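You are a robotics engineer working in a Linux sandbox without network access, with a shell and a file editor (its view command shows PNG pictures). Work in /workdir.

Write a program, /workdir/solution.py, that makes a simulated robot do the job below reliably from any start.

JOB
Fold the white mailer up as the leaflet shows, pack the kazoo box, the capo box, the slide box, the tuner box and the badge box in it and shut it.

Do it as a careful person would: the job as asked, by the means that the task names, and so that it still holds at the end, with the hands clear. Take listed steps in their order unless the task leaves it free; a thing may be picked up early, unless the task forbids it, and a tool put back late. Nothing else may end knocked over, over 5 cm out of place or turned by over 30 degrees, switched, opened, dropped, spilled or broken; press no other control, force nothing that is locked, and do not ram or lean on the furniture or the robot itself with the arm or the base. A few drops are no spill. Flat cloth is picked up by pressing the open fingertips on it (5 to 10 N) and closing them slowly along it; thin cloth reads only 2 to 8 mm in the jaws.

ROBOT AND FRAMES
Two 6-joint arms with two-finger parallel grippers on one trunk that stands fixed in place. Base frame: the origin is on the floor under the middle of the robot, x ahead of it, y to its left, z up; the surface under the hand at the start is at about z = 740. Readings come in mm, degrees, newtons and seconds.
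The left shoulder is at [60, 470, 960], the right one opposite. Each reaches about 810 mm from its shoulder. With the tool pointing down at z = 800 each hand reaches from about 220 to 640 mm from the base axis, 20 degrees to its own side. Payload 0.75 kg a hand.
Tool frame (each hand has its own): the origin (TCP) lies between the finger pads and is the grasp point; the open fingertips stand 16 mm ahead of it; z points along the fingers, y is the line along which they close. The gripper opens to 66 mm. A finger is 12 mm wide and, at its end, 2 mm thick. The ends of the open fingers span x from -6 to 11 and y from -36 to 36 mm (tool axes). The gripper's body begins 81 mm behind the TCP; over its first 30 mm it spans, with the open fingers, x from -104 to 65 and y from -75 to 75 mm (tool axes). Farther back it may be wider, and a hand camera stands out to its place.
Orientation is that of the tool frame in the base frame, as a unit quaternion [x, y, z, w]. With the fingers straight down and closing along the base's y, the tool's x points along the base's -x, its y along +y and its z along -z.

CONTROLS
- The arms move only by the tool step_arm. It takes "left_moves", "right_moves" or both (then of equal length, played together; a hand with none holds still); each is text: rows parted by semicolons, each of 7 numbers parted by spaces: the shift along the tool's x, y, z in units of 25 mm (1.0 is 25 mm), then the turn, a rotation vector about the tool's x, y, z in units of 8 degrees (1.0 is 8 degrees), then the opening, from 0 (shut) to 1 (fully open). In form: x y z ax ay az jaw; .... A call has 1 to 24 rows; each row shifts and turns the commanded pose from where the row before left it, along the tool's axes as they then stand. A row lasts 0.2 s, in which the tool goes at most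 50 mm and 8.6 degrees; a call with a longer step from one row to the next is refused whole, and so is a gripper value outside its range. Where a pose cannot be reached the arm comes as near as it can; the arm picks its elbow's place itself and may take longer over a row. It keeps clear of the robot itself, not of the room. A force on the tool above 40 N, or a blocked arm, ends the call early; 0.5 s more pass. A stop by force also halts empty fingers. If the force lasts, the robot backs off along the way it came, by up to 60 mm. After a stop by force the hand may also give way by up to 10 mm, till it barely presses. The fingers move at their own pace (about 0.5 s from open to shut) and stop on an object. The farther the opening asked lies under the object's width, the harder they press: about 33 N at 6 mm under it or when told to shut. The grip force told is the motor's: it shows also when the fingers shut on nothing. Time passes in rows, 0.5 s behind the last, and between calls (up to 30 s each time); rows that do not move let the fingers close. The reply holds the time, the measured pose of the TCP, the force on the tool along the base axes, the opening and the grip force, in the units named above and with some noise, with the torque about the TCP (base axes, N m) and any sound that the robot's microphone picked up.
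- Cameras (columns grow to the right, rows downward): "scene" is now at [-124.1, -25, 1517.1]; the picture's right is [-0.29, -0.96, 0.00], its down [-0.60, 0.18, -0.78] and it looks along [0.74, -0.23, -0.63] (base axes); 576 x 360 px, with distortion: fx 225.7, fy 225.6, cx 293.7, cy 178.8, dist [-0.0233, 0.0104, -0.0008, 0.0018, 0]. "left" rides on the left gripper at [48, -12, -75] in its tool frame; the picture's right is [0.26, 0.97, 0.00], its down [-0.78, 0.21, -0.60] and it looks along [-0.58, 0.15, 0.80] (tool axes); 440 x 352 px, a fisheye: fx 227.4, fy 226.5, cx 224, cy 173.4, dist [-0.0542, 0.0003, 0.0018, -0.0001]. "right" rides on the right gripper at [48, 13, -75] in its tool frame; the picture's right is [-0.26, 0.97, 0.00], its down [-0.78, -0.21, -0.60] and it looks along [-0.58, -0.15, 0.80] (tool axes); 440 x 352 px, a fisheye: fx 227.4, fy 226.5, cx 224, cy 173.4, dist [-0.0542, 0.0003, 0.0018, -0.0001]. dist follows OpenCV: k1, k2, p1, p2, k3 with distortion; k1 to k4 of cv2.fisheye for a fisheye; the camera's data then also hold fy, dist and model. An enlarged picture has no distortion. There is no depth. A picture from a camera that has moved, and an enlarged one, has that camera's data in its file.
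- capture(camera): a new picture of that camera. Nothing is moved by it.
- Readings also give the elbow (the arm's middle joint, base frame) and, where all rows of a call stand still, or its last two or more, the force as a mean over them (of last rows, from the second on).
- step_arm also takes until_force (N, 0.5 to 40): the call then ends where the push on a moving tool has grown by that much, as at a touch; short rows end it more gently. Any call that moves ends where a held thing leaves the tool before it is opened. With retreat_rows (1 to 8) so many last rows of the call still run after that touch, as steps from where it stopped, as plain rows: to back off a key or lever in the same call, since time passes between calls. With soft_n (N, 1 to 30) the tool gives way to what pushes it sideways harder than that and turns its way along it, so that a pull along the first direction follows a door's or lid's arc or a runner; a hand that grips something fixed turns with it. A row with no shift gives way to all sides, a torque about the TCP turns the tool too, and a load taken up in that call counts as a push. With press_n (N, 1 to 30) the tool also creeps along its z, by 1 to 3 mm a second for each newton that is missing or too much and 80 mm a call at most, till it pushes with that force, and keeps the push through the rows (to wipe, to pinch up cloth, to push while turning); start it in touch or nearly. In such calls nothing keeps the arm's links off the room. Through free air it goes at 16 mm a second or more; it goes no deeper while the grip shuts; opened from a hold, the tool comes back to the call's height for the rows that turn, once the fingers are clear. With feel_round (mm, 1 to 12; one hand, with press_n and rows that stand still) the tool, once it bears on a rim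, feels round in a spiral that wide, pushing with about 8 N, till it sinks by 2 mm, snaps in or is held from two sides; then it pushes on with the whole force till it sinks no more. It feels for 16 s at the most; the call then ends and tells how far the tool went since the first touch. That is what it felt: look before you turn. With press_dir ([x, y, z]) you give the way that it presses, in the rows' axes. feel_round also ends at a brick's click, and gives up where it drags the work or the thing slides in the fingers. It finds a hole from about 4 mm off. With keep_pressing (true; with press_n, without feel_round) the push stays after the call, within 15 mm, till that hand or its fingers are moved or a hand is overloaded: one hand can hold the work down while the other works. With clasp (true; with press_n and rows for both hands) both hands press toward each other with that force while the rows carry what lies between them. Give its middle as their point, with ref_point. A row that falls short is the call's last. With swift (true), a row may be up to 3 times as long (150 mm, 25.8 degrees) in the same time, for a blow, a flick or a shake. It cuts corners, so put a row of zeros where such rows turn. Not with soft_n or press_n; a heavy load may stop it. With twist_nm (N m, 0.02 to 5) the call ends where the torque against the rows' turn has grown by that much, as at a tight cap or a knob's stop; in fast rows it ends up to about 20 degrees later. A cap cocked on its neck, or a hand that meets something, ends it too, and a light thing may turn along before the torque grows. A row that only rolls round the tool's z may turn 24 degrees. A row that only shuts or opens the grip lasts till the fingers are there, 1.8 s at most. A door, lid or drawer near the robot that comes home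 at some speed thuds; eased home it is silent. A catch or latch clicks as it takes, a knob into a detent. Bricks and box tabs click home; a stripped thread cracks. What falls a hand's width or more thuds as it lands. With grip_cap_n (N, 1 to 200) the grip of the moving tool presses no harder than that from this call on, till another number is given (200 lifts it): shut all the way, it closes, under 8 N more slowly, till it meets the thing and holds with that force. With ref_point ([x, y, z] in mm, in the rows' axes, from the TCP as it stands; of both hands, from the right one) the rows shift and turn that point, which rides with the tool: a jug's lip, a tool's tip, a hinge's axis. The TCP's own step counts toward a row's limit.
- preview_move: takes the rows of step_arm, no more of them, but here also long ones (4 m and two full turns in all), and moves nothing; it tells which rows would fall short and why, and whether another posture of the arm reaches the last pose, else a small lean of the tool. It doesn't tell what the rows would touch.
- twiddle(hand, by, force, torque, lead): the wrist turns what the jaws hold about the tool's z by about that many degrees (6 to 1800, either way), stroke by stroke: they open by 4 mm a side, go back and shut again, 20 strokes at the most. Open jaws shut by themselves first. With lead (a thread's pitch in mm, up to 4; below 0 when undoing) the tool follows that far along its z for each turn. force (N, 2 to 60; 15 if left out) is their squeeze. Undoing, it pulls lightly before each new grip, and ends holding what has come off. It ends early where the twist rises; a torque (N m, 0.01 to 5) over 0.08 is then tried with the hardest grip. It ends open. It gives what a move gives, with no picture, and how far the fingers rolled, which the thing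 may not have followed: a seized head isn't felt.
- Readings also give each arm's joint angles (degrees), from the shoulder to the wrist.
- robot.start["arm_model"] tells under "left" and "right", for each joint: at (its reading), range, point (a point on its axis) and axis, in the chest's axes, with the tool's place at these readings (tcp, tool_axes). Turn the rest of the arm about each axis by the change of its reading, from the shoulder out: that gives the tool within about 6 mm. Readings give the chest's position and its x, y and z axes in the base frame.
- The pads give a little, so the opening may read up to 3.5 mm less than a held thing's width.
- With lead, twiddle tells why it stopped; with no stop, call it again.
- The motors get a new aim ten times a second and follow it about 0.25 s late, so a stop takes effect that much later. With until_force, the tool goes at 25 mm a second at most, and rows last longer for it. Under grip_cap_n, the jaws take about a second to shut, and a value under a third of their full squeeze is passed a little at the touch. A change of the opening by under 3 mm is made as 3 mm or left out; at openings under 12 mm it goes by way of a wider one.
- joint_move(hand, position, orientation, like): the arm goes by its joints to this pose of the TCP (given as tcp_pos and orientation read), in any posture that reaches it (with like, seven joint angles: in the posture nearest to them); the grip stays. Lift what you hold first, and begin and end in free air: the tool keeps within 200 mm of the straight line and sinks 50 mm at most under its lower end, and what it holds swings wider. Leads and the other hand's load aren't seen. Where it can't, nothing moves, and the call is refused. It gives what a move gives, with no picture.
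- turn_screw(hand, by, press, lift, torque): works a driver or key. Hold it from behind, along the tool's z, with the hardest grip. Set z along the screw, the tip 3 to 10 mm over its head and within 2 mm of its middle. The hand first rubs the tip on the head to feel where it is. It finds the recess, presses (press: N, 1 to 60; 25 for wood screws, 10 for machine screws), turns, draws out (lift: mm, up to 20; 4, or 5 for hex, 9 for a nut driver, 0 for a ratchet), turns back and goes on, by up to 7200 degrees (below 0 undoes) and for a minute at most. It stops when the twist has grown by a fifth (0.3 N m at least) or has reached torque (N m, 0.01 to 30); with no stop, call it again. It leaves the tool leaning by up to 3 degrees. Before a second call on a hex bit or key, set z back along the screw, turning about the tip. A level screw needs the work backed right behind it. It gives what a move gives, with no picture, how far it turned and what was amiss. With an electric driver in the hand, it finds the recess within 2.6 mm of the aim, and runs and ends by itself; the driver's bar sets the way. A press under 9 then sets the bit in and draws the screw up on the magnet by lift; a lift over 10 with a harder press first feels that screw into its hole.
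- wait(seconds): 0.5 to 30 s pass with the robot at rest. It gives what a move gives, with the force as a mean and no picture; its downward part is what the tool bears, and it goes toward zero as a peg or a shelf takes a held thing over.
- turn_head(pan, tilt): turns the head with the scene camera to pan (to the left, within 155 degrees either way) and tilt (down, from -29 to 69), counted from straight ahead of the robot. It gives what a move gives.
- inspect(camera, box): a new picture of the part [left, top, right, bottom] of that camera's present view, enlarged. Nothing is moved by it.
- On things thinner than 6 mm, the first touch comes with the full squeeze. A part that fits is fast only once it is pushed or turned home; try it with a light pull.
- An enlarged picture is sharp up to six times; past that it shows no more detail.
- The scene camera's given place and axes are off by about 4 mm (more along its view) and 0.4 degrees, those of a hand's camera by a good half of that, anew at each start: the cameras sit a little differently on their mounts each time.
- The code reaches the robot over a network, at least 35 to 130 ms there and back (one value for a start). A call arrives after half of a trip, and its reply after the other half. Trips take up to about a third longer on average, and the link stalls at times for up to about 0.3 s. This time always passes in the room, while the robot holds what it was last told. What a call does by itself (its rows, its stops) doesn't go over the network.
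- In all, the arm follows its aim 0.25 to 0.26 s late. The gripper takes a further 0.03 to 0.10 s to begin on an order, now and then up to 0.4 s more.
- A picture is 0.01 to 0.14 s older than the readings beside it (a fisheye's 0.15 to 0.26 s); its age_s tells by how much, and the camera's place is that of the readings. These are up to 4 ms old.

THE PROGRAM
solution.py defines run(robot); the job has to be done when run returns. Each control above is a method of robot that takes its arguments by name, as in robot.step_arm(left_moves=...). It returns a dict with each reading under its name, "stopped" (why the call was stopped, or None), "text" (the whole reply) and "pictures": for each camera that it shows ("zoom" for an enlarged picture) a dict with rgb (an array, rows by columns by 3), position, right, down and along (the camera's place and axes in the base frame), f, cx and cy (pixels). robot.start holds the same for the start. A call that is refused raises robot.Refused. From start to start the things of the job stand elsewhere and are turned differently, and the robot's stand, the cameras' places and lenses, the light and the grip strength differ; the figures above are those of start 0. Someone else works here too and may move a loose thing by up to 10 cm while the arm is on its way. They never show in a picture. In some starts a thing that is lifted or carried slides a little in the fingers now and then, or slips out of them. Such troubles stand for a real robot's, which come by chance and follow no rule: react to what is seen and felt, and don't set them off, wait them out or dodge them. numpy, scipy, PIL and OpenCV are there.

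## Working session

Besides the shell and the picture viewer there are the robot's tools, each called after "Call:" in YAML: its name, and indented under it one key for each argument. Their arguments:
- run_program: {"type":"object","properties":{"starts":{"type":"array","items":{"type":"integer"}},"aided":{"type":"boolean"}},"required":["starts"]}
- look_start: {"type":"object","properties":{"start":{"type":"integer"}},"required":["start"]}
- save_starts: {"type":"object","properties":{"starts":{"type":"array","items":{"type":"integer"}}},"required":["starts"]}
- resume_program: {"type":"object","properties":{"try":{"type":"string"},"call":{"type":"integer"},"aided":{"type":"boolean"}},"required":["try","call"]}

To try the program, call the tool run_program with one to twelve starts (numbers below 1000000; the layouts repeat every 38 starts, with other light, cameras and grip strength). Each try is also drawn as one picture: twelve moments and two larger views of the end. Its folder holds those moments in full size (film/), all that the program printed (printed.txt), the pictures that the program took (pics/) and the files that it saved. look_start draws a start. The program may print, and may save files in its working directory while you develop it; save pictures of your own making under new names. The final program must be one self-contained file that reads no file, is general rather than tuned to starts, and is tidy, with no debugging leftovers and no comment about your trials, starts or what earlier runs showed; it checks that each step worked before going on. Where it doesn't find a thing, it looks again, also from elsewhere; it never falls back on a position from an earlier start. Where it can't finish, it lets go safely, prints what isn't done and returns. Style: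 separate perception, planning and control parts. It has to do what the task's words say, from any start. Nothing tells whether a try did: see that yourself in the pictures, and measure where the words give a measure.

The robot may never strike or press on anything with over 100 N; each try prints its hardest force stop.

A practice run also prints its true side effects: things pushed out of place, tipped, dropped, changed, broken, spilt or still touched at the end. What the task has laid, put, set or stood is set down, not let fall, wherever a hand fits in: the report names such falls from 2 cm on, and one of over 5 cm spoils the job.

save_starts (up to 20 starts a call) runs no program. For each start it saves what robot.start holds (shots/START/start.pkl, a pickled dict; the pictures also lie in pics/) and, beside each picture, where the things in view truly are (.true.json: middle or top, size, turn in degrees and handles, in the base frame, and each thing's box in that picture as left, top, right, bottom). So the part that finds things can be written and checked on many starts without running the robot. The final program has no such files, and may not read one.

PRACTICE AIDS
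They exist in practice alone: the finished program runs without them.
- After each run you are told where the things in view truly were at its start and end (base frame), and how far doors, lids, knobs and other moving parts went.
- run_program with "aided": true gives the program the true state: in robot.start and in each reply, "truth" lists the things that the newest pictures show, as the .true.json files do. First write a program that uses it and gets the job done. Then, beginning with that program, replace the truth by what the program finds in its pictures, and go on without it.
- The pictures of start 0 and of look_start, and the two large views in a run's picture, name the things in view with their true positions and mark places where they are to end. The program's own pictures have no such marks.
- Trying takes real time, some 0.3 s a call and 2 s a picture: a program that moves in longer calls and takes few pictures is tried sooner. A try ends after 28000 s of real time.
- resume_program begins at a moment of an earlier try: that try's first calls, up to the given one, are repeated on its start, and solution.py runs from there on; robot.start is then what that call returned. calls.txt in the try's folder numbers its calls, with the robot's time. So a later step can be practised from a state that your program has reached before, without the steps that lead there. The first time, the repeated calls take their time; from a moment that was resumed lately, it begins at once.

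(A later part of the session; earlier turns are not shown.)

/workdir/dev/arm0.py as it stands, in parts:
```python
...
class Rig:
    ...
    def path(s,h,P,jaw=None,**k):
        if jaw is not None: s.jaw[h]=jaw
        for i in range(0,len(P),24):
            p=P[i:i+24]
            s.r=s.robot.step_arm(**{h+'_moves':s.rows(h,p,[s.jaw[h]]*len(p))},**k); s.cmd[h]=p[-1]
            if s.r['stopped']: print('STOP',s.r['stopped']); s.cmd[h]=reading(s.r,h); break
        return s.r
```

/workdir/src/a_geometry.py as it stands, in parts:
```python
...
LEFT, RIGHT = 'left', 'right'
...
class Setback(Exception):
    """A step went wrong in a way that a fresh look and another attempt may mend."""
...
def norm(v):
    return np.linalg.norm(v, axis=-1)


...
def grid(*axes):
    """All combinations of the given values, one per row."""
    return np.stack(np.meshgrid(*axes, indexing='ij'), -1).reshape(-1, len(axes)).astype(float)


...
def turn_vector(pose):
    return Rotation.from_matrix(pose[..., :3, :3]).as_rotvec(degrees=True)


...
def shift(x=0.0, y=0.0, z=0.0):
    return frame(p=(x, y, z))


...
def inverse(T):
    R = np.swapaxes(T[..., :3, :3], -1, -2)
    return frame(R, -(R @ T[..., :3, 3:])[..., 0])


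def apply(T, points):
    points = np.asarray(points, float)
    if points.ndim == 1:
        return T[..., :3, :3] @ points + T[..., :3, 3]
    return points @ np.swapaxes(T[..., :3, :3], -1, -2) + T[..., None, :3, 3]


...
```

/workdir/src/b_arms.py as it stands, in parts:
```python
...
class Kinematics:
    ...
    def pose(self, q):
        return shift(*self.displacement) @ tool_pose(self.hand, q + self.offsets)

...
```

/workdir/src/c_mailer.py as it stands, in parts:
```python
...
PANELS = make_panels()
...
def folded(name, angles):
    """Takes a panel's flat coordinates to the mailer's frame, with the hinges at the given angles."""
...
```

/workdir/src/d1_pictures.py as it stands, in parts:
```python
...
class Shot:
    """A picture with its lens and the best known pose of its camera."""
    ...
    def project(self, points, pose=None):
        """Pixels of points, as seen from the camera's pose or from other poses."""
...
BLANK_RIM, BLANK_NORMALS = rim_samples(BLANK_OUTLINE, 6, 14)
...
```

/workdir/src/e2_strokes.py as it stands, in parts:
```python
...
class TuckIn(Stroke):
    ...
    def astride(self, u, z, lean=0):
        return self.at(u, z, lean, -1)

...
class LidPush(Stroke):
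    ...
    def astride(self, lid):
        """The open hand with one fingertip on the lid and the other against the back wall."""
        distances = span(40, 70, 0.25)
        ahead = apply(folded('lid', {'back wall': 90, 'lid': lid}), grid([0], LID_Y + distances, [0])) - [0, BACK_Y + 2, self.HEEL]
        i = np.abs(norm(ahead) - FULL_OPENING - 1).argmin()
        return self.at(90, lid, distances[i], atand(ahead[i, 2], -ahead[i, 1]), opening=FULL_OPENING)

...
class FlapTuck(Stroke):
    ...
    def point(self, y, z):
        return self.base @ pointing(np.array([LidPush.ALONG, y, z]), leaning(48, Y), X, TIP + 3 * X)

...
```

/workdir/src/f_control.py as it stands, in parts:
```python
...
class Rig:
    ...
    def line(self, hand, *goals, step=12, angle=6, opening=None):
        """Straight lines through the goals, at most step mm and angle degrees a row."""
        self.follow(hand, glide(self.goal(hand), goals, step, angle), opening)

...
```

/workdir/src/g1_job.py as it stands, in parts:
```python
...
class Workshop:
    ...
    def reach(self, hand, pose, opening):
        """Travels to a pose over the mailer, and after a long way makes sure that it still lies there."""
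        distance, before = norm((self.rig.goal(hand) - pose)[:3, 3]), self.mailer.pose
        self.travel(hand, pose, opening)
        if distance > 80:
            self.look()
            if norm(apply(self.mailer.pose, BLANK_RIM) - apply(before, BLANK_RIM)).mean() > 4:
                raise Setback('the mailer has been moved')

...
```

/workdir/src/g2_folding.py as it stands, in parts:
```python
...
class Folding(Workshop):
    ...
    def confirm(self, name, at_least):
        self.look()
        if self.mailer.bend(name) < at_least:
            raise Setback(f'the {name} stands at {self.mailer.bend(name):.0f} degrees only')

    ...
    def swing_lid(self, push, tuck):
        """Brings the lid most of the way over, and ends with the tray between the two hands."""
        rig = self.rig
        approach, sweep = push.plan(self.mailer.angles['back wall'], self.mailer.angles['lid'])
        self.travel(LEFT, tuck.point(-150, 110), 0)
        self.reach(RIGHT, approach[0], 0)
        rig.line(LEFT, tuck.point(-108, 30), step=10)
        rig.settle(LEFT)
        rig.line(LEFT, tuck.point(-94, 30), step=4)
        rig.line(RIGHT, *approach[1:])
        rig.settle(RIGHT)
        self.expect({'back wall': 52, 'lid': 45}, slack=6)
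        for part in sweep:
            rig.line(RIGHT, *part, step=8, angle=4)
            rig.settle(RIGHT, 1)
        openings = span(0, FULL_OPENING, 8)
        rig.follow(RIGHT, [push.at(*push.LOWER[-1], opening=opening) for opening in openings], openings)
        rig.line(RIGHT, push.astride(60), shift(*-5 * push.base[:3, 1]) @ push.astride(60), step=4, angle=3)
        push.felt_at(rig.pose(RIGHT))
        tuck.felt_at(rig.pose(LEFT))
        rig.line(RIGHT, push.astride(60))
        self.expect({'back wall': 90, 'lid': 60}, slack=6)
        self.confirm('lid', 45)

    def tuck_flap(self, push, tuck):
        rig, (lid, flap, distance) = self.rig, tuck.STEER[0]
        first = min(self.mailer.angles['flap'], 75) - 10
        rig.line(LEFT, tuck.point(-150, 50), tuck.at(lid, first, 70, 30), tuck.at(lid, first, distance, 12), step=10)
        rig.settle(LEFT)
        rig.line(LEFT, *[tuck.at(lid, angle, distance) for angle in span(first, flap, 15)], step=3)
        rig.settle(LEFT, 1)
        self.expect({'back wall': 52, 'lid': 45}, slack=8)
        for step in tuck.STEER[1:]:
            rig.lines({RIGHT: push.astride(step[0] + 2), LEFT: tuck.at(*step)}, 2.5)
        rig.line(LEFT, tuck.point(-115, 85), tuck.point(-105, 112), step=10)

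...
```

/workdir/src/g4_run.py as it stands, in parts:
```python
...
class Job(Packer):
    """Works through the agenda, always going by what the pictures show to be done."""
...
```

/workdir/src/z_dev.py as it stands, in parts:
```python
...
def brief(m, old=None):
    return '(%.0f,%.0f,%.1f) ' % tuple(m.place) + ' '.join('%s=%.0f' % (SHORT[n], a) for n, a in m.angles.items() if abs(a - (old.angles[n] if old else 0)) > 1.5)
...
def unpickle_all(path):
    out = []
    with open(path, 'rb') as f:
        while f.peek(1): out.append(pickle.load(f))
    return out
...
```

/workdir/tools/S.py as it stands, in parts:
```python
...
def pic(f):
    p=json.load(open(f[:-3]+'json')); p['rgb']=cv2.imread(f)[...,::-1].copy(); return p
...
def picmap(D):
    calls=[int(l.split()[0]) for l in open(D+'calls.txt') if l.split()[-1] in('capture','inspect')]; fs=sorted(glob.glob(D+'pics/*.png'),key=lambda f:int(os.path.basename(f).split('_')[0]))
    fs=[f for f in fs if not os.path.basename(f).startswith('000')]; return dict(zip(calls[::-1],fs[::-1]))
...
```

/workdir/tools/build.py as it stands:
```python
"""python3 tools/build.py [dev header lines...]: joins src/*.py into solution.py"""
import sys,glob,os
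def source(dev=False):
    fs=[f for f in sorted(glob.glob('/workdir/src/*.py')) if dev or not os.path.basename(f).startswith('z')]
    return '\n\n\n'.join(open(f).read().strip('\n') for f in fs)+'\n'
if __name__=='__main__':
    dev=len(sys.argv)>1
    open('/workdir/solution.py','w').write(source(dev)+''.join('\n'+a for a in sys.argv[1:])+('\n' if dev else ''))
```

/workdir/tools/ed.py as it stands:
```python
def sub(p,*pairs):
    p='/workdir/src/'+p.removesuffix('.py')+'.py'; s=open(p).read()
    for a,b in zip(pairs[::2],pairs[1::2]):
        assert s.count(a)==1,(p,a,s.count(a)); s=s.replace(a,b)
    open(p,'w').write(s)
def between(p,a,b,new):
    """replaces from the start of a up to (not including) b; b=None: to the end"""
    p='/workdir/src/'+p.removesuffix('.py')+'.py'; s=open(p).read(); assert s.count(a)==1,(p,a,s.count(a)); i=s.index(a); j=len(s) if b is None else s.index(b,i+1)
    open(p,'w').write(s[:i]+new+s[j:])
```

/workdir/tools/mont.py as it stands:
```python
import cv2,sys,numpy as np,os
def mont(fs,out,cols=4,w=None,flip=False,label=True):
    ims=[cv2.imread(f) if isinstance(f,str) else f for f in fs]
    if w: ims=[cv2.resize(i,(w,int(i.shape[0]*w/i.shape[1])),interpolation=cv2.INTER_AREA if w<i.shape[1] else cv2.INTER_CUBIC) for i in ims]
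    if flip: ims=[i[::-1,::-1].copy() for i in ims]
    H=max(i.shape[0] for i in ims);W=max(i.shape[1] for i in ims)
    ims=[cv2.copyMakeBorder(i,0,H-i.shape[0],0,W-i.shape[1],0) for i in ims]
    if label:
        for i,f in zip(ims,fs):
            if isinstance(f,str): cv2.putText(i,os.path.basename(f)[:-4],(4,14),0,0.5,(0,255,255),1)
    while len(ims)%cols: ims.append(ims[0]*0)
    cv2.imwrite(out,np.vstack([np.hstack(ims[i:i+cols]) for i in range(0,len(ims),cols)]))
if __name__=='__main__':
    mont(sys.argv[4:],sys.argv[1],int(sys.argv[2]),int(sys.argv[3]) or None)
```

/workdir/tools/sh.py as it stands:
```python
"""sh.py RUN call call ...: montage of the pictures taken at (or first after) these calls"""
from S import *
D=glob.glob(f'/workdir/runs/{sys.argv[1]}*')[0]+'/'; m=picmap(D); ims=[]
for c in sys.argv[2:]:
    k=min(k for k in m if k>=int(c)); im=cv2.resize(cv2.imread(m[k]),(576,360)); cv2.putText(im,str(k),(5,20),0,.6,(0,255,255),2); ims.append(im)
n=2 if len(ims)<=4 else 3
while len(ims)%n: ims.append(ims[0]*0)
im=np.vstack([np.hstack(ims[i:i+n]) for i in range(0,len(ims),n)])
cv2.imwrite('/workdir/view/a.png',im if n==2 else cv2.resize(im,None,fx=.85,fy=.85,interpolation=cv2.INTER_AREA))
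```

```bash
cd /workdir; sed -i 's/push.astride(step\[0\] + 2)/push.astride(step[0] + 4)/' src/g2_folding.py; cat >> src/zz_exp.py <<'E'
def spoil_closing():
    f = Job.tuck_flap; n = [0]
    def g(w, push, tuck):
        n[0] += 1
        if n[0] == 1: raise Setback('dev')
        if n[0] > 2: return f(w, push, tuck)
        w.rig.line(LEFT, tuck.point(-150, 50), tuck.point(-150, 112)); w.rig.line(RIGHT, push.astride(72), push.astride(86), step=2.5); w.rig.line(LEFT, tuck.point(-105, 112))
    Job.tuck_flap = g
E
python3 tools/build.py "resumed('072_start0',952,'072_start11',1061,'072_start21',930)" "only(7)" "spoil_closing()"
```

```text
(no output)
```

Call:
resume_program:
  try: "072_start11"
  call: 1061
  aided: true

```text
start 11: the program ran to its end; ended at 1990 s after 116 calls; force stops 1, the hardest at 40 N; side effects: none; picture: runs/081_start11/film.png
truly, at the start (base frame, mm): white mailer middle [455.0, -205.0, 741.0], turned 173.0 degrees; kazoo box middle [346.0, 184.0, 760.0], turned 80.0 degrees; white mailer inside top [455.0, -206.0, 743.0], turned 173.0 degrees; capo box middle [417.0, 167.0, 759.0], turned 72.0 degrees; slide box middle [488.0, 149.0, 761.0], turned 82.0 degrees; tuner box middle [553.0, 89.0, 760.0], turned 74.0 degrees; badge box middle [573.0, 174.0, 758.0], turned 81.0 degrees; white mailer right side middle [323.0, -188.0, 741.0], turned to 0.0 degrees (shut 90.0, open 0.0); white mailer right front ear middle [338.0, -71.0, 741.0], turned to -0.0 degrees (shut 90.0, open 0.0); order board middle [461.0, 156.0, 744.0], turned 77.0 degrees; white mailer front wall middle [470.0, -87.0, 741.0], turned to -0.0 degrees (shut 90.0, open 0.0); white mailer right back ear middle [309.0, -304.0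, 741.0], turned to 0.0 degrees (shut 90.0, open 0.0); white mailer wall top middle [474.0, -58.0, 741.0], turned to -0.0 degrees (shut 90.0, open 0.0); white mailer inner wall middle [478.0, -28.0, 741.0], turned to -0.0 degrees (shut 90.0, open 0.0); white mailer back wall middle [441.0, -322.0, 741.0], turned to -0.0 degrees (shut 90.0, open 0.0); white mailer left side middle [588.0, -221.0, 741.0], turned to 0.0 degrees (shut 90.0, open 0.0)
truly, at the end (base frame, mm): white mailer middle [494.0, -154.0, 741.0], turned -176.0 degrees; kazoo box middle [554.0, -152.0, 754.0], turned 96.0 degrees; white mailer inside top [494.0, -156.0, 743.0], turned -176.0 degrees; capo box middle [499.0, -182.0, 753.0], turned 94.0 degrees; badge box middle [491.0, -117.0, 752.0], turned -85.0 degrees
truly, parts that move: white mailer right side turns from 90 (shut) to 0 (open) degrees: 0 at the start, 0 to 89.5 on the way, 89.5 at the end; white mailer right front ear turns from 90 (shut) to 0 (open) degrees: -0 at the start, -0 to 90 on the way, 89.6 at the end; white mailer front wall turns from 90 (shut) to 0 (open) degrees: -0 at the start, -0 to 90.5 on the way, 89.6 at the end; white mailer right back ear turns from 90 (shut) to 0 (open) degrees: 0 at the start, 0 to 95 on the way, 89.4 at the end; white mailer wall top turns from 90 (shut) to 0 (open) degrees: -0 at the start, -0 to 79.9 on the way, 79.9 at the end; white mailer inner wall turns from 90 (shut) to 0 (open) degrees: -0 at the start, -0 to 99.3 on the way, 99.2 at the end; white mailer back wall turns from 90 (shut) to 0 (open) degrees: -0 at the start, -0 to 90.6 on the way, 87.5 at the end; white mailer left side turns from 90 (shut) to 0 (open) degrees: 0 at the start, 0 to 89.6 on the way, 89.6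 at the end
lid: dev
STOP call 1117 stopped in row 17 (left hand): the force on the tool passed its limit at 40 N (the readings are from after the
lid: stopped in row 17 (left hand): the force on the tool passed its limit at 40 N (the reading
lid: the mailer has been moved
The mailer is folded, packed and shut.
```

```bash
cd /workdir; for r in 081; do cat runs/$r*/notes.txt | cut -c1-170; done
```

```text
resumed 072_start11 1061
close_lid @1061 t=1772
  look 1064 (465,-139,190.4) FW=90 wt=80 iw=99 bw=30 fl=66 nw=89 nwg=93 nfe=90 nbe=88 fw=89 fwg=88 ffe=90 fbe=89 
  look 1082 (465,-142,189.9) bw=90 l=58 nbe=90 
SETBACK dev
let_go @1083 t=1818
  look 1090 (465,-142,188.9) bw=66 l=33 nbe=88 
close_lid @1091 t=1834
  look 1094 (465,-142,189.7) bw=47 
  look 1110 (471,-141,189.0) bw=91 l=47 nbe=95 fbe=95 
press_lid @1114 t=1874
STOP call 1117 stopped in row 17 (left hand): the force on the tool passed its limit at 40 N (the readings are from after the
SETBACK stopped in row 17 (left hand): the force on the tool passed its limit at 40 N (the reading
let_go @1118 t=1882
  look 1126 (487,-153,184.9) bw=64 l=52 fl=62 nwg=91 nbe=88 fbe=88 
close_lid @1127 t=1899
  look 1130 (487,-153,183.9)  
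SETBACK the mailer has been moved
let_go @1131 t=1908
  look 1134 (487,-153,184.9) bw=52 
close_lid @1135 t=1916
  look 1138 (487,-153,184.9)  
  look 1154 (489,-153,184.8) bw=90 l=59 
tuck_flap @1155 t=1949
press_lid @1163 t=1968
  look 1173 (489,-150,184.4) bw=88 l=91 fl=88 
let_go @1177 t=1989
end 1177 cpu 4
```

```bash
cd /workdir; python3 - <<'E'
import sys; sys.path.insert(0,'tools')
from ed import *
sub('g2_folding','''        rig.line(RIGHT, push.astride(60), shift(*-5 * push.base[:3, 1]) @ push.astride(60), step=4, angle=3)
''','''        rig.line(RIGHT, *[shift(*back * push.base[:3, 1]) @ push.astride(60) for back in (5, -5)], step=4, angle=3)
''',"self.confirm('lid', 45)","self.confirm('lid', 51)")
sub('g1_job','''            if norm(apply(self.mailer.pose, BLANK_RIM) - apply(before, BLANK_RIM)).mean() > 4:''',
'''            drift = self.mailer.pose @ inverse(before)
            if norm((drift @ pose - pose)[:3, 3]) > 4 or norm(turn_vector(drift)) > 2:''')
E
cd tools; cat > t14.py <<'E'
from S import *
D=glob.glob(f'/workdir/runs/{sys.argv[1]}*')[0]+'/'; L=unpickle_all(D+'looks.pkl'); print(len(L))
for i,e in enumerate(L):
    if i%int(sys.argv[2])==0: print(i,e['calls'],brief(e['truth']),list(e['doubt'].former),e['doubt'].slack)
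E
python3 t14.py 072_start0 7 | cut -c1-190; python3 sh.py 072_start0 190 330 420 700 727 973
```

```text
124
0 [104, 105] (496,-305,195.2)  [] 2.0
7 [174, 175] (556,-355,195.0) nw=72 ['near wall'] 12
14 [238, 239] (438,-374,172.2) nw=72 fw=28 [] 2.0
21 [303, 304] (459,-256,184.2) nw=71 fw=80 fbe=75 [] 2.0
28 [359, 360] (442,-397,175.6) nw=72 nfe=73 nbe=62 fw=80 ffe=77 fbe=75 ['far front ear'] 12
35 [427, 428] (443,-192,186.9) FW=56 wt=52 iw=8 nw=68 nfe=74 nbe=62 fw=80 ffe=80 fbe=75 ['front wall'] 10
42 [519, 520] (472,-175,191.0) FW=90 wt=81 iw=98 nw=89 nwg=35 nfe=90 nbe=62 fw=89 ffe=90 fbe=74 ['near wing'] 12
49 [597, 598] (472,-162,163.0) FW=90 wt=81 iw=98 nw=89 nwg=90 nfe=90 nbe=62 fw=89 fwg=25 ffe=90 fbe=74 ['far wing'] 12
56 [672, 673] (469,-178,177.4) FW=90 wt=81 iw=98 fl=19 nw=89 nwg=90 nfe=90 nbe=62 fw=89 fwg=88 ffe=90 fbe=74 ['flap'] 12
63 [740, 741] (469,-180,183.8) FW=90 wt=81 iw=98 fl=75 nw=89 nwg=90 nfe=90 nbe=62 fw=89 fwg=88 ffe=90 fbe=74 [] 5
70 [863, 864] (485,-172,182.8) FW=90 wt=81 iw=98 bw=29 fl=70 nw=89 nwg=90 nfe=90 nbe=82 fw=89 fwg=88 ffe=90 fbe=86 [] 4
77 [990, 991] (493,-179,184.7) FW=90 wt=86 iw=94 bw=50 l=45 fl=75 nw=89 nwg=90 nfe=90 nbe=89 fw=89 fwg=88 ffe=90 fbe=88 ['back wall', 'lid', 'flap'] 6
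84 [1047, 1048] (503,-196,186.1) FW=90 wt=86 iw=94 bw=90 l=83 fl=50 nw=91 nwg=90 nfe=90 nbe=90 fw=89 fwg=89 ffe=90 fbe=88 ['back wall', 'lid'] 6
91 [1110, 1111] (505,-191,185.8) FW=90 wt=86 iw=94 bw=39 l=41 fl=49 nw=91 nwg=90 nfe=90 nbe=89 fw=91 fwg=88 ffe=90 fbe=89 [] 2.0
98 [1179, 1180] (454,-180,183.4) FW=90 wt=86 iw=94 bw=14 l=45 fl=49 nw=89 nwg=90 nfe=90 nbe=89 fw=89 fwg=81 ffe=90 fbe=88 [] 5
105 [1234, 1235] (459,-175,180.8) FW=90 wt=86 iw=93 bw=14 l=44 fl=49 nw=90 nwg=90 nfe=90 nbe=88 fw=89 fwg=81 ffe=90 fbe=88 [] 2.0
112 [1297, 1298] (469,-174,177.6) FW=90 wt=87 iw=92 bw=14 l=43 fl=49 nw=89 nwg=90 nfe=90 nbe=88 fw=89 fwg=81 ffe=90 fbe=88 [] 15
119 [1360, 1361] (479,-172,175.5) FW=90 wt=88 iw=91 bw=14 l=42 fl=49 nw=90 nwg=89 nfe=90 nbe=88 fw=89 fwg=81 ffe=90 fbe=88 ['back wall', 'lid', 'flap'] 12
```

View /workdir/view/a.png

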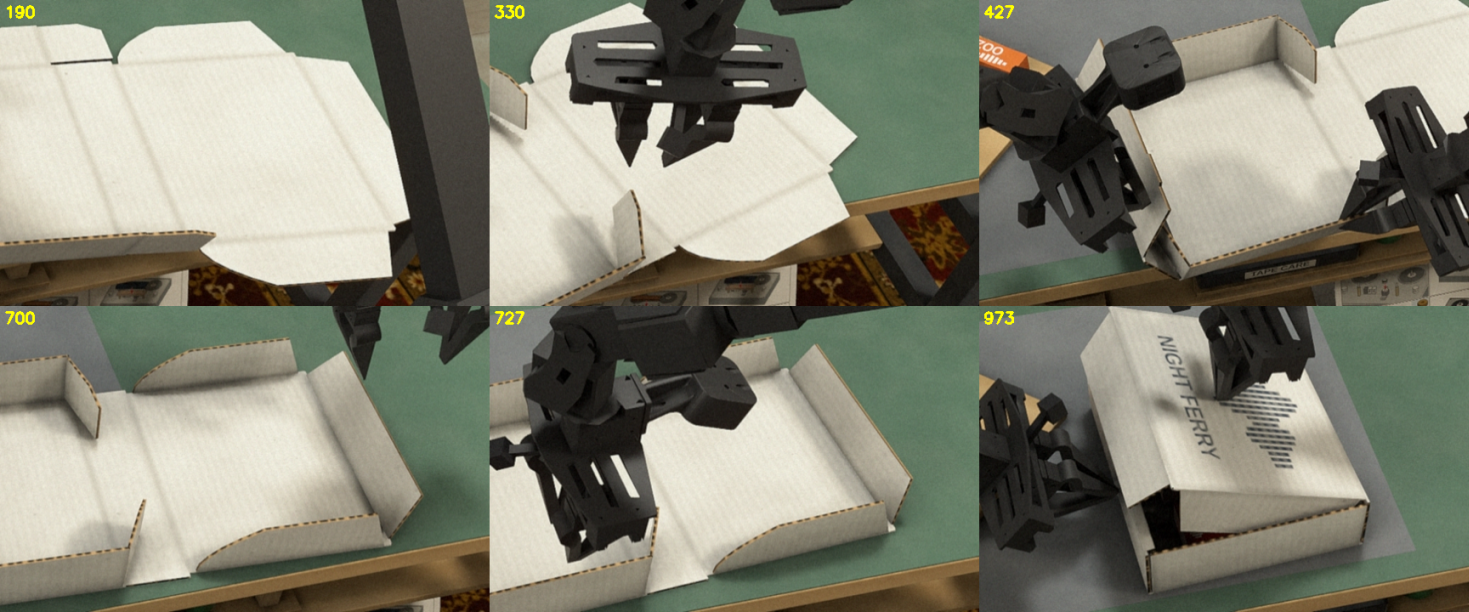

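```bash
cd /workdir/tools; cat > data.py <<'E'
from S import *
def looks(*runs):
    for r in runs:
        for D in sorted(glob.glob(f'/workdir/runs/{r}*/')):
            if not os.path.exists(D+'looks.pkl'): continue
            m=picmap(D)
            for i,e in enumerate(unpickle_all(D+'looks.pkl')):
                if 'truth' in e and all(c in m for c in e['calls']):
                    e['run'],e['i'],e['files']=D.split('/')[-2],i,[m[c] for c in e['calls']]; yield e
def shots(e): return [Shot(pic(f),e['corr']) for f in e['files']]
E
cat > t15.py <<'E'
from data import *
import matplotlib; matplotlib.use('Agg'); import matplotlib.pyplot as P
runs=['072_start0','072_start6','072_start11','072_start21','063_start7','069_start24']
f,ax=P.subplots(2,6,figsize=(18,7))
for j,r in enumerate(runs):
    I,O,W=[],[],[]
    for e in list(looks(r))[:80:4]:
        for s in shots(e):
            m=np.zeros(s.rgb.shape[:2],np.uint8); t=e['truth']
            for n,p in PANELS.items(): cv2.fillPoly(m,[s.project(apply(t.pose@folded(n,t.angles),np.c_[p.outline,np.full(len(p.outline),1.5)])).round().astype('i4')],1)
            im=cv2.GaussianBlur(s.rgb,(0,0),1); i=im[ndimage.binary_erosion(m,iterations=6)]; I.append(i[::60]); O.append(im[~ndimage.binary_dilation(m,iterations=6)][::60]); W.append(np.percentile(i,80,axis=0))
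    W=np.array(W); w=np.median(W,0); print(r,w,W[:,1].round()[:14])
    for A,c in ((O,'r'),(I,'b')):
        t=np.vstack(A)/w+.02; ax[0,j].plot(np.log(t[:,0]/t[:,2]),t.min(1),c+',',alpha=.4); ax[1,j].plot(np.log(t[:,1]/t[:,0]),t.min(1),c+',',alpha=.4)
    for a in ax[:,j]: a.set_xlim(-.4,.6); a.set_ylim(0,1.1); a.grid(alpha=.3)
P.tight_layout(); P.savefig('/workdir/view/a.png',dpi=80)
E
python3 t15.py
```

```text
Traceback (most recent call last):
  File "/workdir/tools/t15.py", line 2, in <module>
    import matplotlib; matplotlib.use('Agg'); import matplotlib.pyplot as P
    ^^^^^^^^^^^^^^^^^
ModuleNotFoundError: No module named 'matplotlib'
```

View /workdir/view/a.png

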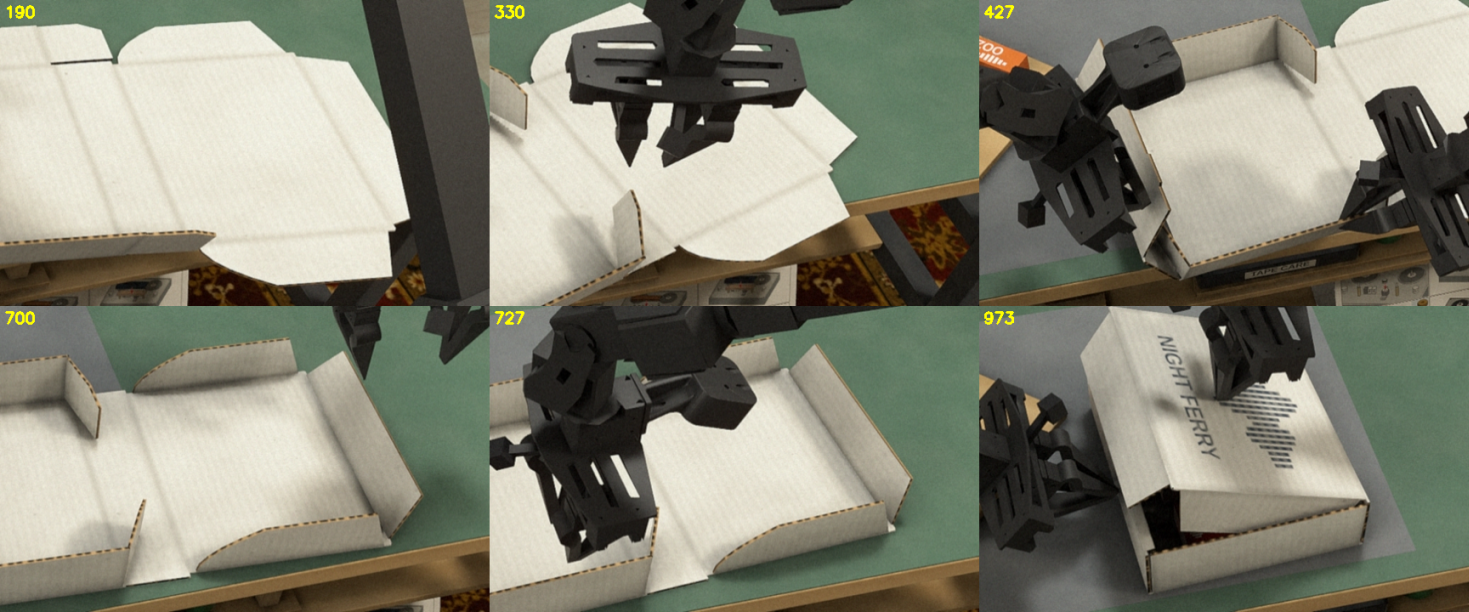

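```bash
cd /workdir; wc -l src/*.py; cat src/a_geometry.py src/c_mailer.py
```

```text
   147 src/a_geometry.py
   139 src/b_arms.py
   153 src/c_mailer.py
   306 src/d1_pictures.py
    10 src/d2_tracking.py
   125 src/e1_room.py
   396 src/e2_strokes.py
   197 src/e3_stations.py
    82 src/e4_packing.py
   182 src/f_control.py
   129 src/g1_job.py
   322 src/g2_folding.py
    92 src/g3_packing.py
    76 src/g4_run.py
   144 src/z_dev.py
    47 src/zz_exp.py
  2547 total
"""Fold a roll-end mailer from its flat blank, pack five small boxes in it and shut it.

The file has five parts: models (geometry, arms, mailer), perception, planning, control and the job.
Units are millimetres, degrees and newtons. A pose is a 4 x 4 matrix; most functions also take stacks.
"""
import contextlib
import itertools
import re
from dataclasses import dataclass, field

import cv2
import numpy as np
from scipy import ndimage
from scipy.spatial import cKDTree
from scipy.spatial.transform import Rotation

TABLE = 740.0
LEFT, RIGHT = 'left', 'right'
X, Y, Z = np.eye(3)


class Setback(Exception):
    """A step went wrong in a way that a fresh look and another attempt may mend."""


class GiveUp(Exception):
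    """The job cannot be carried on."""


# ======================================================================================================
# Models: geometry
# ======================================================================================================

def sind(angle):
    return np.sin(np.radians(angle))


def cosd(angle):
    return np.cos(np.radians(angle))


def atand(y, x):
    return np.degrees(np.arctan2(y, x))


def wrap(angle, period=360):
    return (angle + period / 2) % period - period / 2


def norm(v):
    return np.linalg.norm(v, axis=-1)


def unit(v):
    v = np.asarray(v, float)
    return v / (norm(v)[..., None] + 1e-12)


def span(first, last, step):
    """Evenly spaced values from first to last, at most step apart."""
    return np.linspace(first, last, int(np.ceil(abs(last - first) / step - 1e-9)) + 1)


def grid(*axes):
    """All combinations of the given values, one per row."""
    return np.stack(np.meshgrid(*axes, indexing='ij'), -1).reshape(-1, len(axes)).astype(float)


def spin(axis, angle):
    """Rotation matrices about the x (0), y (1) or z (2) axis."""
    i, j = (axis + 1) % 3, (axis + 2) % 3
    R = np.zeros(np.shape(angle) + (3, 3))
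    R[..., axis, axis] = 1
    R[..., i, i] = R[..., j, j] = cosd(angle)
    R[..., j, i] = sind(angle)
    R[..., i, j] = -R[..., j, i]
    return R


def turn(vector):
    return Rotation.from_rotvec(vector, degrees=True).as_matrix()


def turn_vector(pose):
    return Rotation.from_matrix(pose[..., :3, :3]).as_rotvec(degrees=True)


def frame(R=np.eye(3), p=(0, 0, 0)):
    p = np.asarray(p, float)
    T = np.zeros(np.broadcast_shapes(R.shape[:-2], p.shape[:-1]) + (4, 4))
    T[..., :3, :3], T[..., :3, 3], T[..., 3, 3] = R, p, 1
    return T


def shift(x=0.0, y=0.0, z=0.0):
    return frame(p=(x, y, z))


def nudge(six):
    """The pose of a small shift (first three numbers) and rotation vector (last three)."""
    return frame(turn(six[..., 3:6]), six[..., :3])


def lying(place, z=TABLE):
    """The pose of a thing that lies level at place = (x, y, yaw)."""
    place = np.asarray(place, float)
    return frame(spin(2, place[..., 2]), place * [1, 1, 0] + Z * z)


def place_of(pose):
    return np.array([*pose[:2, 3], atand(pose[1, 0], pose[0, 0]) % 360])


def inverse(T):
    R = np.swapaxes(T[..., :3, :3], -1, -2)
    return frame(R, -(R @ T[..., :3, 3:])[..., 0])


def apply(T, points):
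    points = np.asarray(points, float)
    if points.ndim == 1:
        return T[..., :3, :3] @ points + T[..., :3, 3]
    return points @ np.swapaxes(T[..., :3, :3], -1, -2) + T[..., None, :3, 3]


def glide(start, goals, step, angle=6.0):
    """Poses along straight lines from start through the goals, with bounded shifts and turns."""
    poses = []
    for goal in goals:
        move, twist = goal[:3, 3] - start[:3, 3], turn_vector(inverse(start) @ goal)
        count = int(max(norm(move) / step, norm(twist) / angle)) + 1
        parts = np.arange(1, count + 1)[:, None] / count
        poses += list(frame(start[:3, :3] @ turn(parts * twist), start[:3, 3] + parts * move))
        start = goal
    return np.array(poses)


def robust_fit(residuals, spread, softness, start=None, rounds=4):
    """Parameters, a priori zero give or take spread, that explain the residuals in spite of outliers."""
    spread = np.asarray(spread, float)
    x = np.zeros(len(spread)) if start is None else np.array(start, float)
    for _ in range(rounds):
        e = residuals(x)
        J = np.stack([(residuals(x + d) - e) / 0.01 for d in np.eye(len(x)) * 0.01], 1)
        weight = 1 / (softness ** 2 + e ** 2) / 4
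        x -= np.linalg.solve(J.T @ (J * weight[:, None]) + np.diag(spread ** -2), J.T @ (e * weight) + x / spread ** 2)
    return x
# ======================================================================================================
# Models: the mailer and the things to pack
# ======================================================================================================
# The mailer's frame lies under the middle of its base; y runs from the front wall to the lid, and the
# "near" side wall is at +x. Panels are described where they lie in the flat blank.

CARD = 3.0
SIDE_X, EAR_Y, WING_X = 106.5, 88.2, 101.0
FRONT_Y, TOP_Y, INNER_Y, BACK_Y, LID_Y, FLAP_Y = -91.7, -144.7, -151.5, 91.6, 144.6, 317.6
SIDE_LENGTH, WING_LENGTH, FLAP_LENGTH, ROLL_LENGTH = 52.3, 45.0, 46.0, 58.0
SIDES = {'near': 1, 'far': -1}
TABS = 2


@dataclass
class Panel:
    parent: str
    hinge: tuple            # a point on the hinge
    outward: tuple          # from the parent into this panel
    outline: list


def mirrored(half):
    return half + [(-x, y) for x, y in half[::-1]]


def make_panels():
    panels = {
        'base': Panel('', (0, 0), (0, 0), mirrored([(SIDE_X, FRONT_Y), (SIDE_X, BACK_Y)])),
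        'front wall': Panel('base', (0, FRONT_Y), (0, -1), mirrored([(SIDE_X, FRONT_Y), (SIDE_X, TOP_Y)])),
        'wall top': Panel('front wall', (0, TOP_Y), (0, -1), mirrored([(102.8, TOP_Y), (102.8, INNER_Y)])),
        'inner wall': Panel('wall top', (0, INNER_Y), (0, -1), mirrored(
            [(102.6, INNER_Y), (99.7, -202.5), (76.2, -202.5), (73.3, -205.5), (43, -205.5), (40.3, -202.5)])),
        'back wall': Panel('base', (0, BACK_Y), (0, 1), mirrored([(106, BACK_Y), (106, LID_Y)])),
        'lid': Panel('back wall', (0, LID_Y), (0, 1), mirrored([(WING_X, LID_Y), (WING_X, FLAP_Y)])),
        'flap': Panel('lid', (0, FLAP_Y), (0, 1), mirrored([(96.6, FLAP_Y), (85, FLAP_Y + FLAP_LENGTH)]))}
    wall = [(SIDE_X, -EAR_Y), (SIDE_X + SIDE_LENGTH, -EAR_Y), (SIDE_X + SIDE_LENGTH, EAR_Y), (SIDE_X, EAR_Y)]
    ear = [(109.7, EAR_Y), (156.8, EAR_Y), (156.8, 128), (146.5, 147.8), (109.7, 147.8)]
    wing = [(WING_X, 151.5), (110, 153.5), (118, 159), (128, 169), (138, 184), (146, 201), (146, 294.5), (WING_X, 312.5)]
    for side, s in SIDES.items():
        panels[f'{side} wall'] = Panel('base', (s * SIDE_X, 0), (s, 0), [(s * x, y) for x, y in wall])
        panels[f'{side} wing'] = Panel('lid', (s * WING_X, 245), (s, 0), [(s * x, y) for x, y in wing])
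        for end, e in (('front', -1), ('back', 1)):
            panels[f'{side} {end} ear'] = Panel(f'{side} wall', (s * 133, e * EAR_Y), (0, e),
                                                [(s * x, e * y) for x, y in ear])
    return panels


PANELS = make_panels()
BLANK_OUTLINE = mirrored([
    (40.3, -202.5), (43, -205.5), (73.3, -205.5), (76.2, -202.5), (99.7, -202.5), (102.8, -146), (107, -146),
    (109.7, -147.8), (146.5, -147.8), (156.8, -128), (156.8, -88.7), (158.8, -88.7), (158.8, 88.7), (156.8, 88.7),
    (156.8, 128), (146.5, 147.8), (109.7, 147.8), (106, 145.5), (102.5, 145.5), (102.5, 151.5), (110, 153.5),
    (118, 159), (128, 169), (138, 184), (146, 201), (146, 294.5), (102.5, 312), (102.5, 318.5), (96.3, 319.5),
    (85, 363.5)])


def rim_samples(outline, step, shortest=12):
    """Points along the longer edges of a polygon in the plane z = 0, and the outward normals there."""
    corners = np.array(outline, float)
    sense = np.sign(cv2.contourArea(corners.astype(np.float32), oriented=True))
    points, normals = [], []
    for a, b in zip(corners, np.roll(corners, -1, 0)):
        length, along = norm(b - a), unit(b - a)
        if length >= shortest:
            for s in span(3, length - 3, step):
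                points.append([*(a + along * s), 0])
                normals.append([sense * along[1], -sense * along[0], 0])
    return np.array(points).reshape(-1, 3), np.array(normals).reshape(-1, 3)


def folded(name, angles):
    """Takes a panel's flat coordinates to the mailer's frame, with the hinges at the given angles."""
    panel = PANELS[name]
    if not panel.parent:
        return np.eye(4)
    (ox, oy), pivot, angle = panel.outward, np.array([*panel.hinge, CARD / 2]), angles.get(name, 0.0)
    R = spin(0, oy * angle) if oy else spin(1, -ox * angle)
    return folded(panel.parent, angles) @ frame(R, pivot - R @ pivot)


def hinge_frame(name):
    """A frame under a hinge of the flat blank: x points inward, y along the hinge and z up."""
    inward = -np.array([*PANELS[name].outward, 0.0])
    return frame(np.stack([inward, np.cross(Z, inward), Z], 1), [*PANELS[name].hinge, 0])


def face_samples(outline, step=14):
    corners = np.array(outline, np.float32)
    inside = [p for p in grid(*[span(low, high, step) for low, high in zip(corners.min(0), corners.max(0))])
              if cv2.pointPolygonTest(corners, tuple(p), True) > -1]
    return np.c_[np.vstack([corners, inside]), np.full(len(corners) + len(inside), CARD / 2)]


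FACE_SAMPLES = {name: face_samples(panel.outline) for name, panel in PANELS.items()}


def shell(angles, rims_only=False):
    """Points all over the card, or along the panels' rims alone, in the mailer's frame."""
    return np.vstack([apply(folded(name, angles), rim_samples(panel.outline, 45, 6)[0] if rims_only
                            else FACE_SAMPLES[name]) for name, panel in PANELS.items()])


@dataclass
class Mailer:
    place: np.ndarray       # x, y, yaw
    angles: dict = field(default_factory=lambda: {name: 0.0 for name in PANELS if name != 'base'})

    @property
    def pose(self):
        return lying(self.place)

    def bend(self, name):
        """A hinge's angle; the two hinges that flank the narrow top of the front wall count as one."""
        return self.angles[name] + (self.angles['inner wall'] if name == 'wall top' else 0)


def rest_angle(overbend):
    """The angle to which a hinge springs back."""
    return 0.56 * (overbend - 14)


@dataclass
class Item:
    name: str
    size: tuple
    hue: float              # degrees on the colour circle
    slot: tuple             # where it goes in the mailer, its long side along y


ITEMS = [Item('kazoo box', (100, 28, 22), 25, (-68, 5)), Item('capo box', (80, 40, 20), 175, (-4, 32)),
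         Item('slide box', (66, 26, 24), 265, (62, 38)), Item('tuner box', (46, 40, 22), 357, (62, -32)),
         Item('badge box', (42, 42, 18), 340, (-4, -38))]


@dataclass
class Box:
    """An item as it lies: the pose of the middle of its underside, and its length, width and height."""
    item: Item
    pose: np.ndarray
    size: np.ndarray

    def skin(self):
        return apply(self.pose, grid(*[span(-s / 2, s / 2, 7) for s in self.size[:2]], span(0, self.size[2], 12)))

    def distance_from(self, other):
        """How far its corners lie from those of another."""
        mine, theirs = (apply(box.pose, grid((-0.5, 0.5), (-0.5, 0.5), [0]) * box.size)[:, :2] for box in (self, other))
        return norm(mine[:, None] - theirs).min(1).max()


BOARD_HEIGHT = 9.0
LEAFLET_FACE = np.array([(-210, -96, 0), (210, -96, 0), (210, 45, 265), (-210, 45, 265.0)])
```

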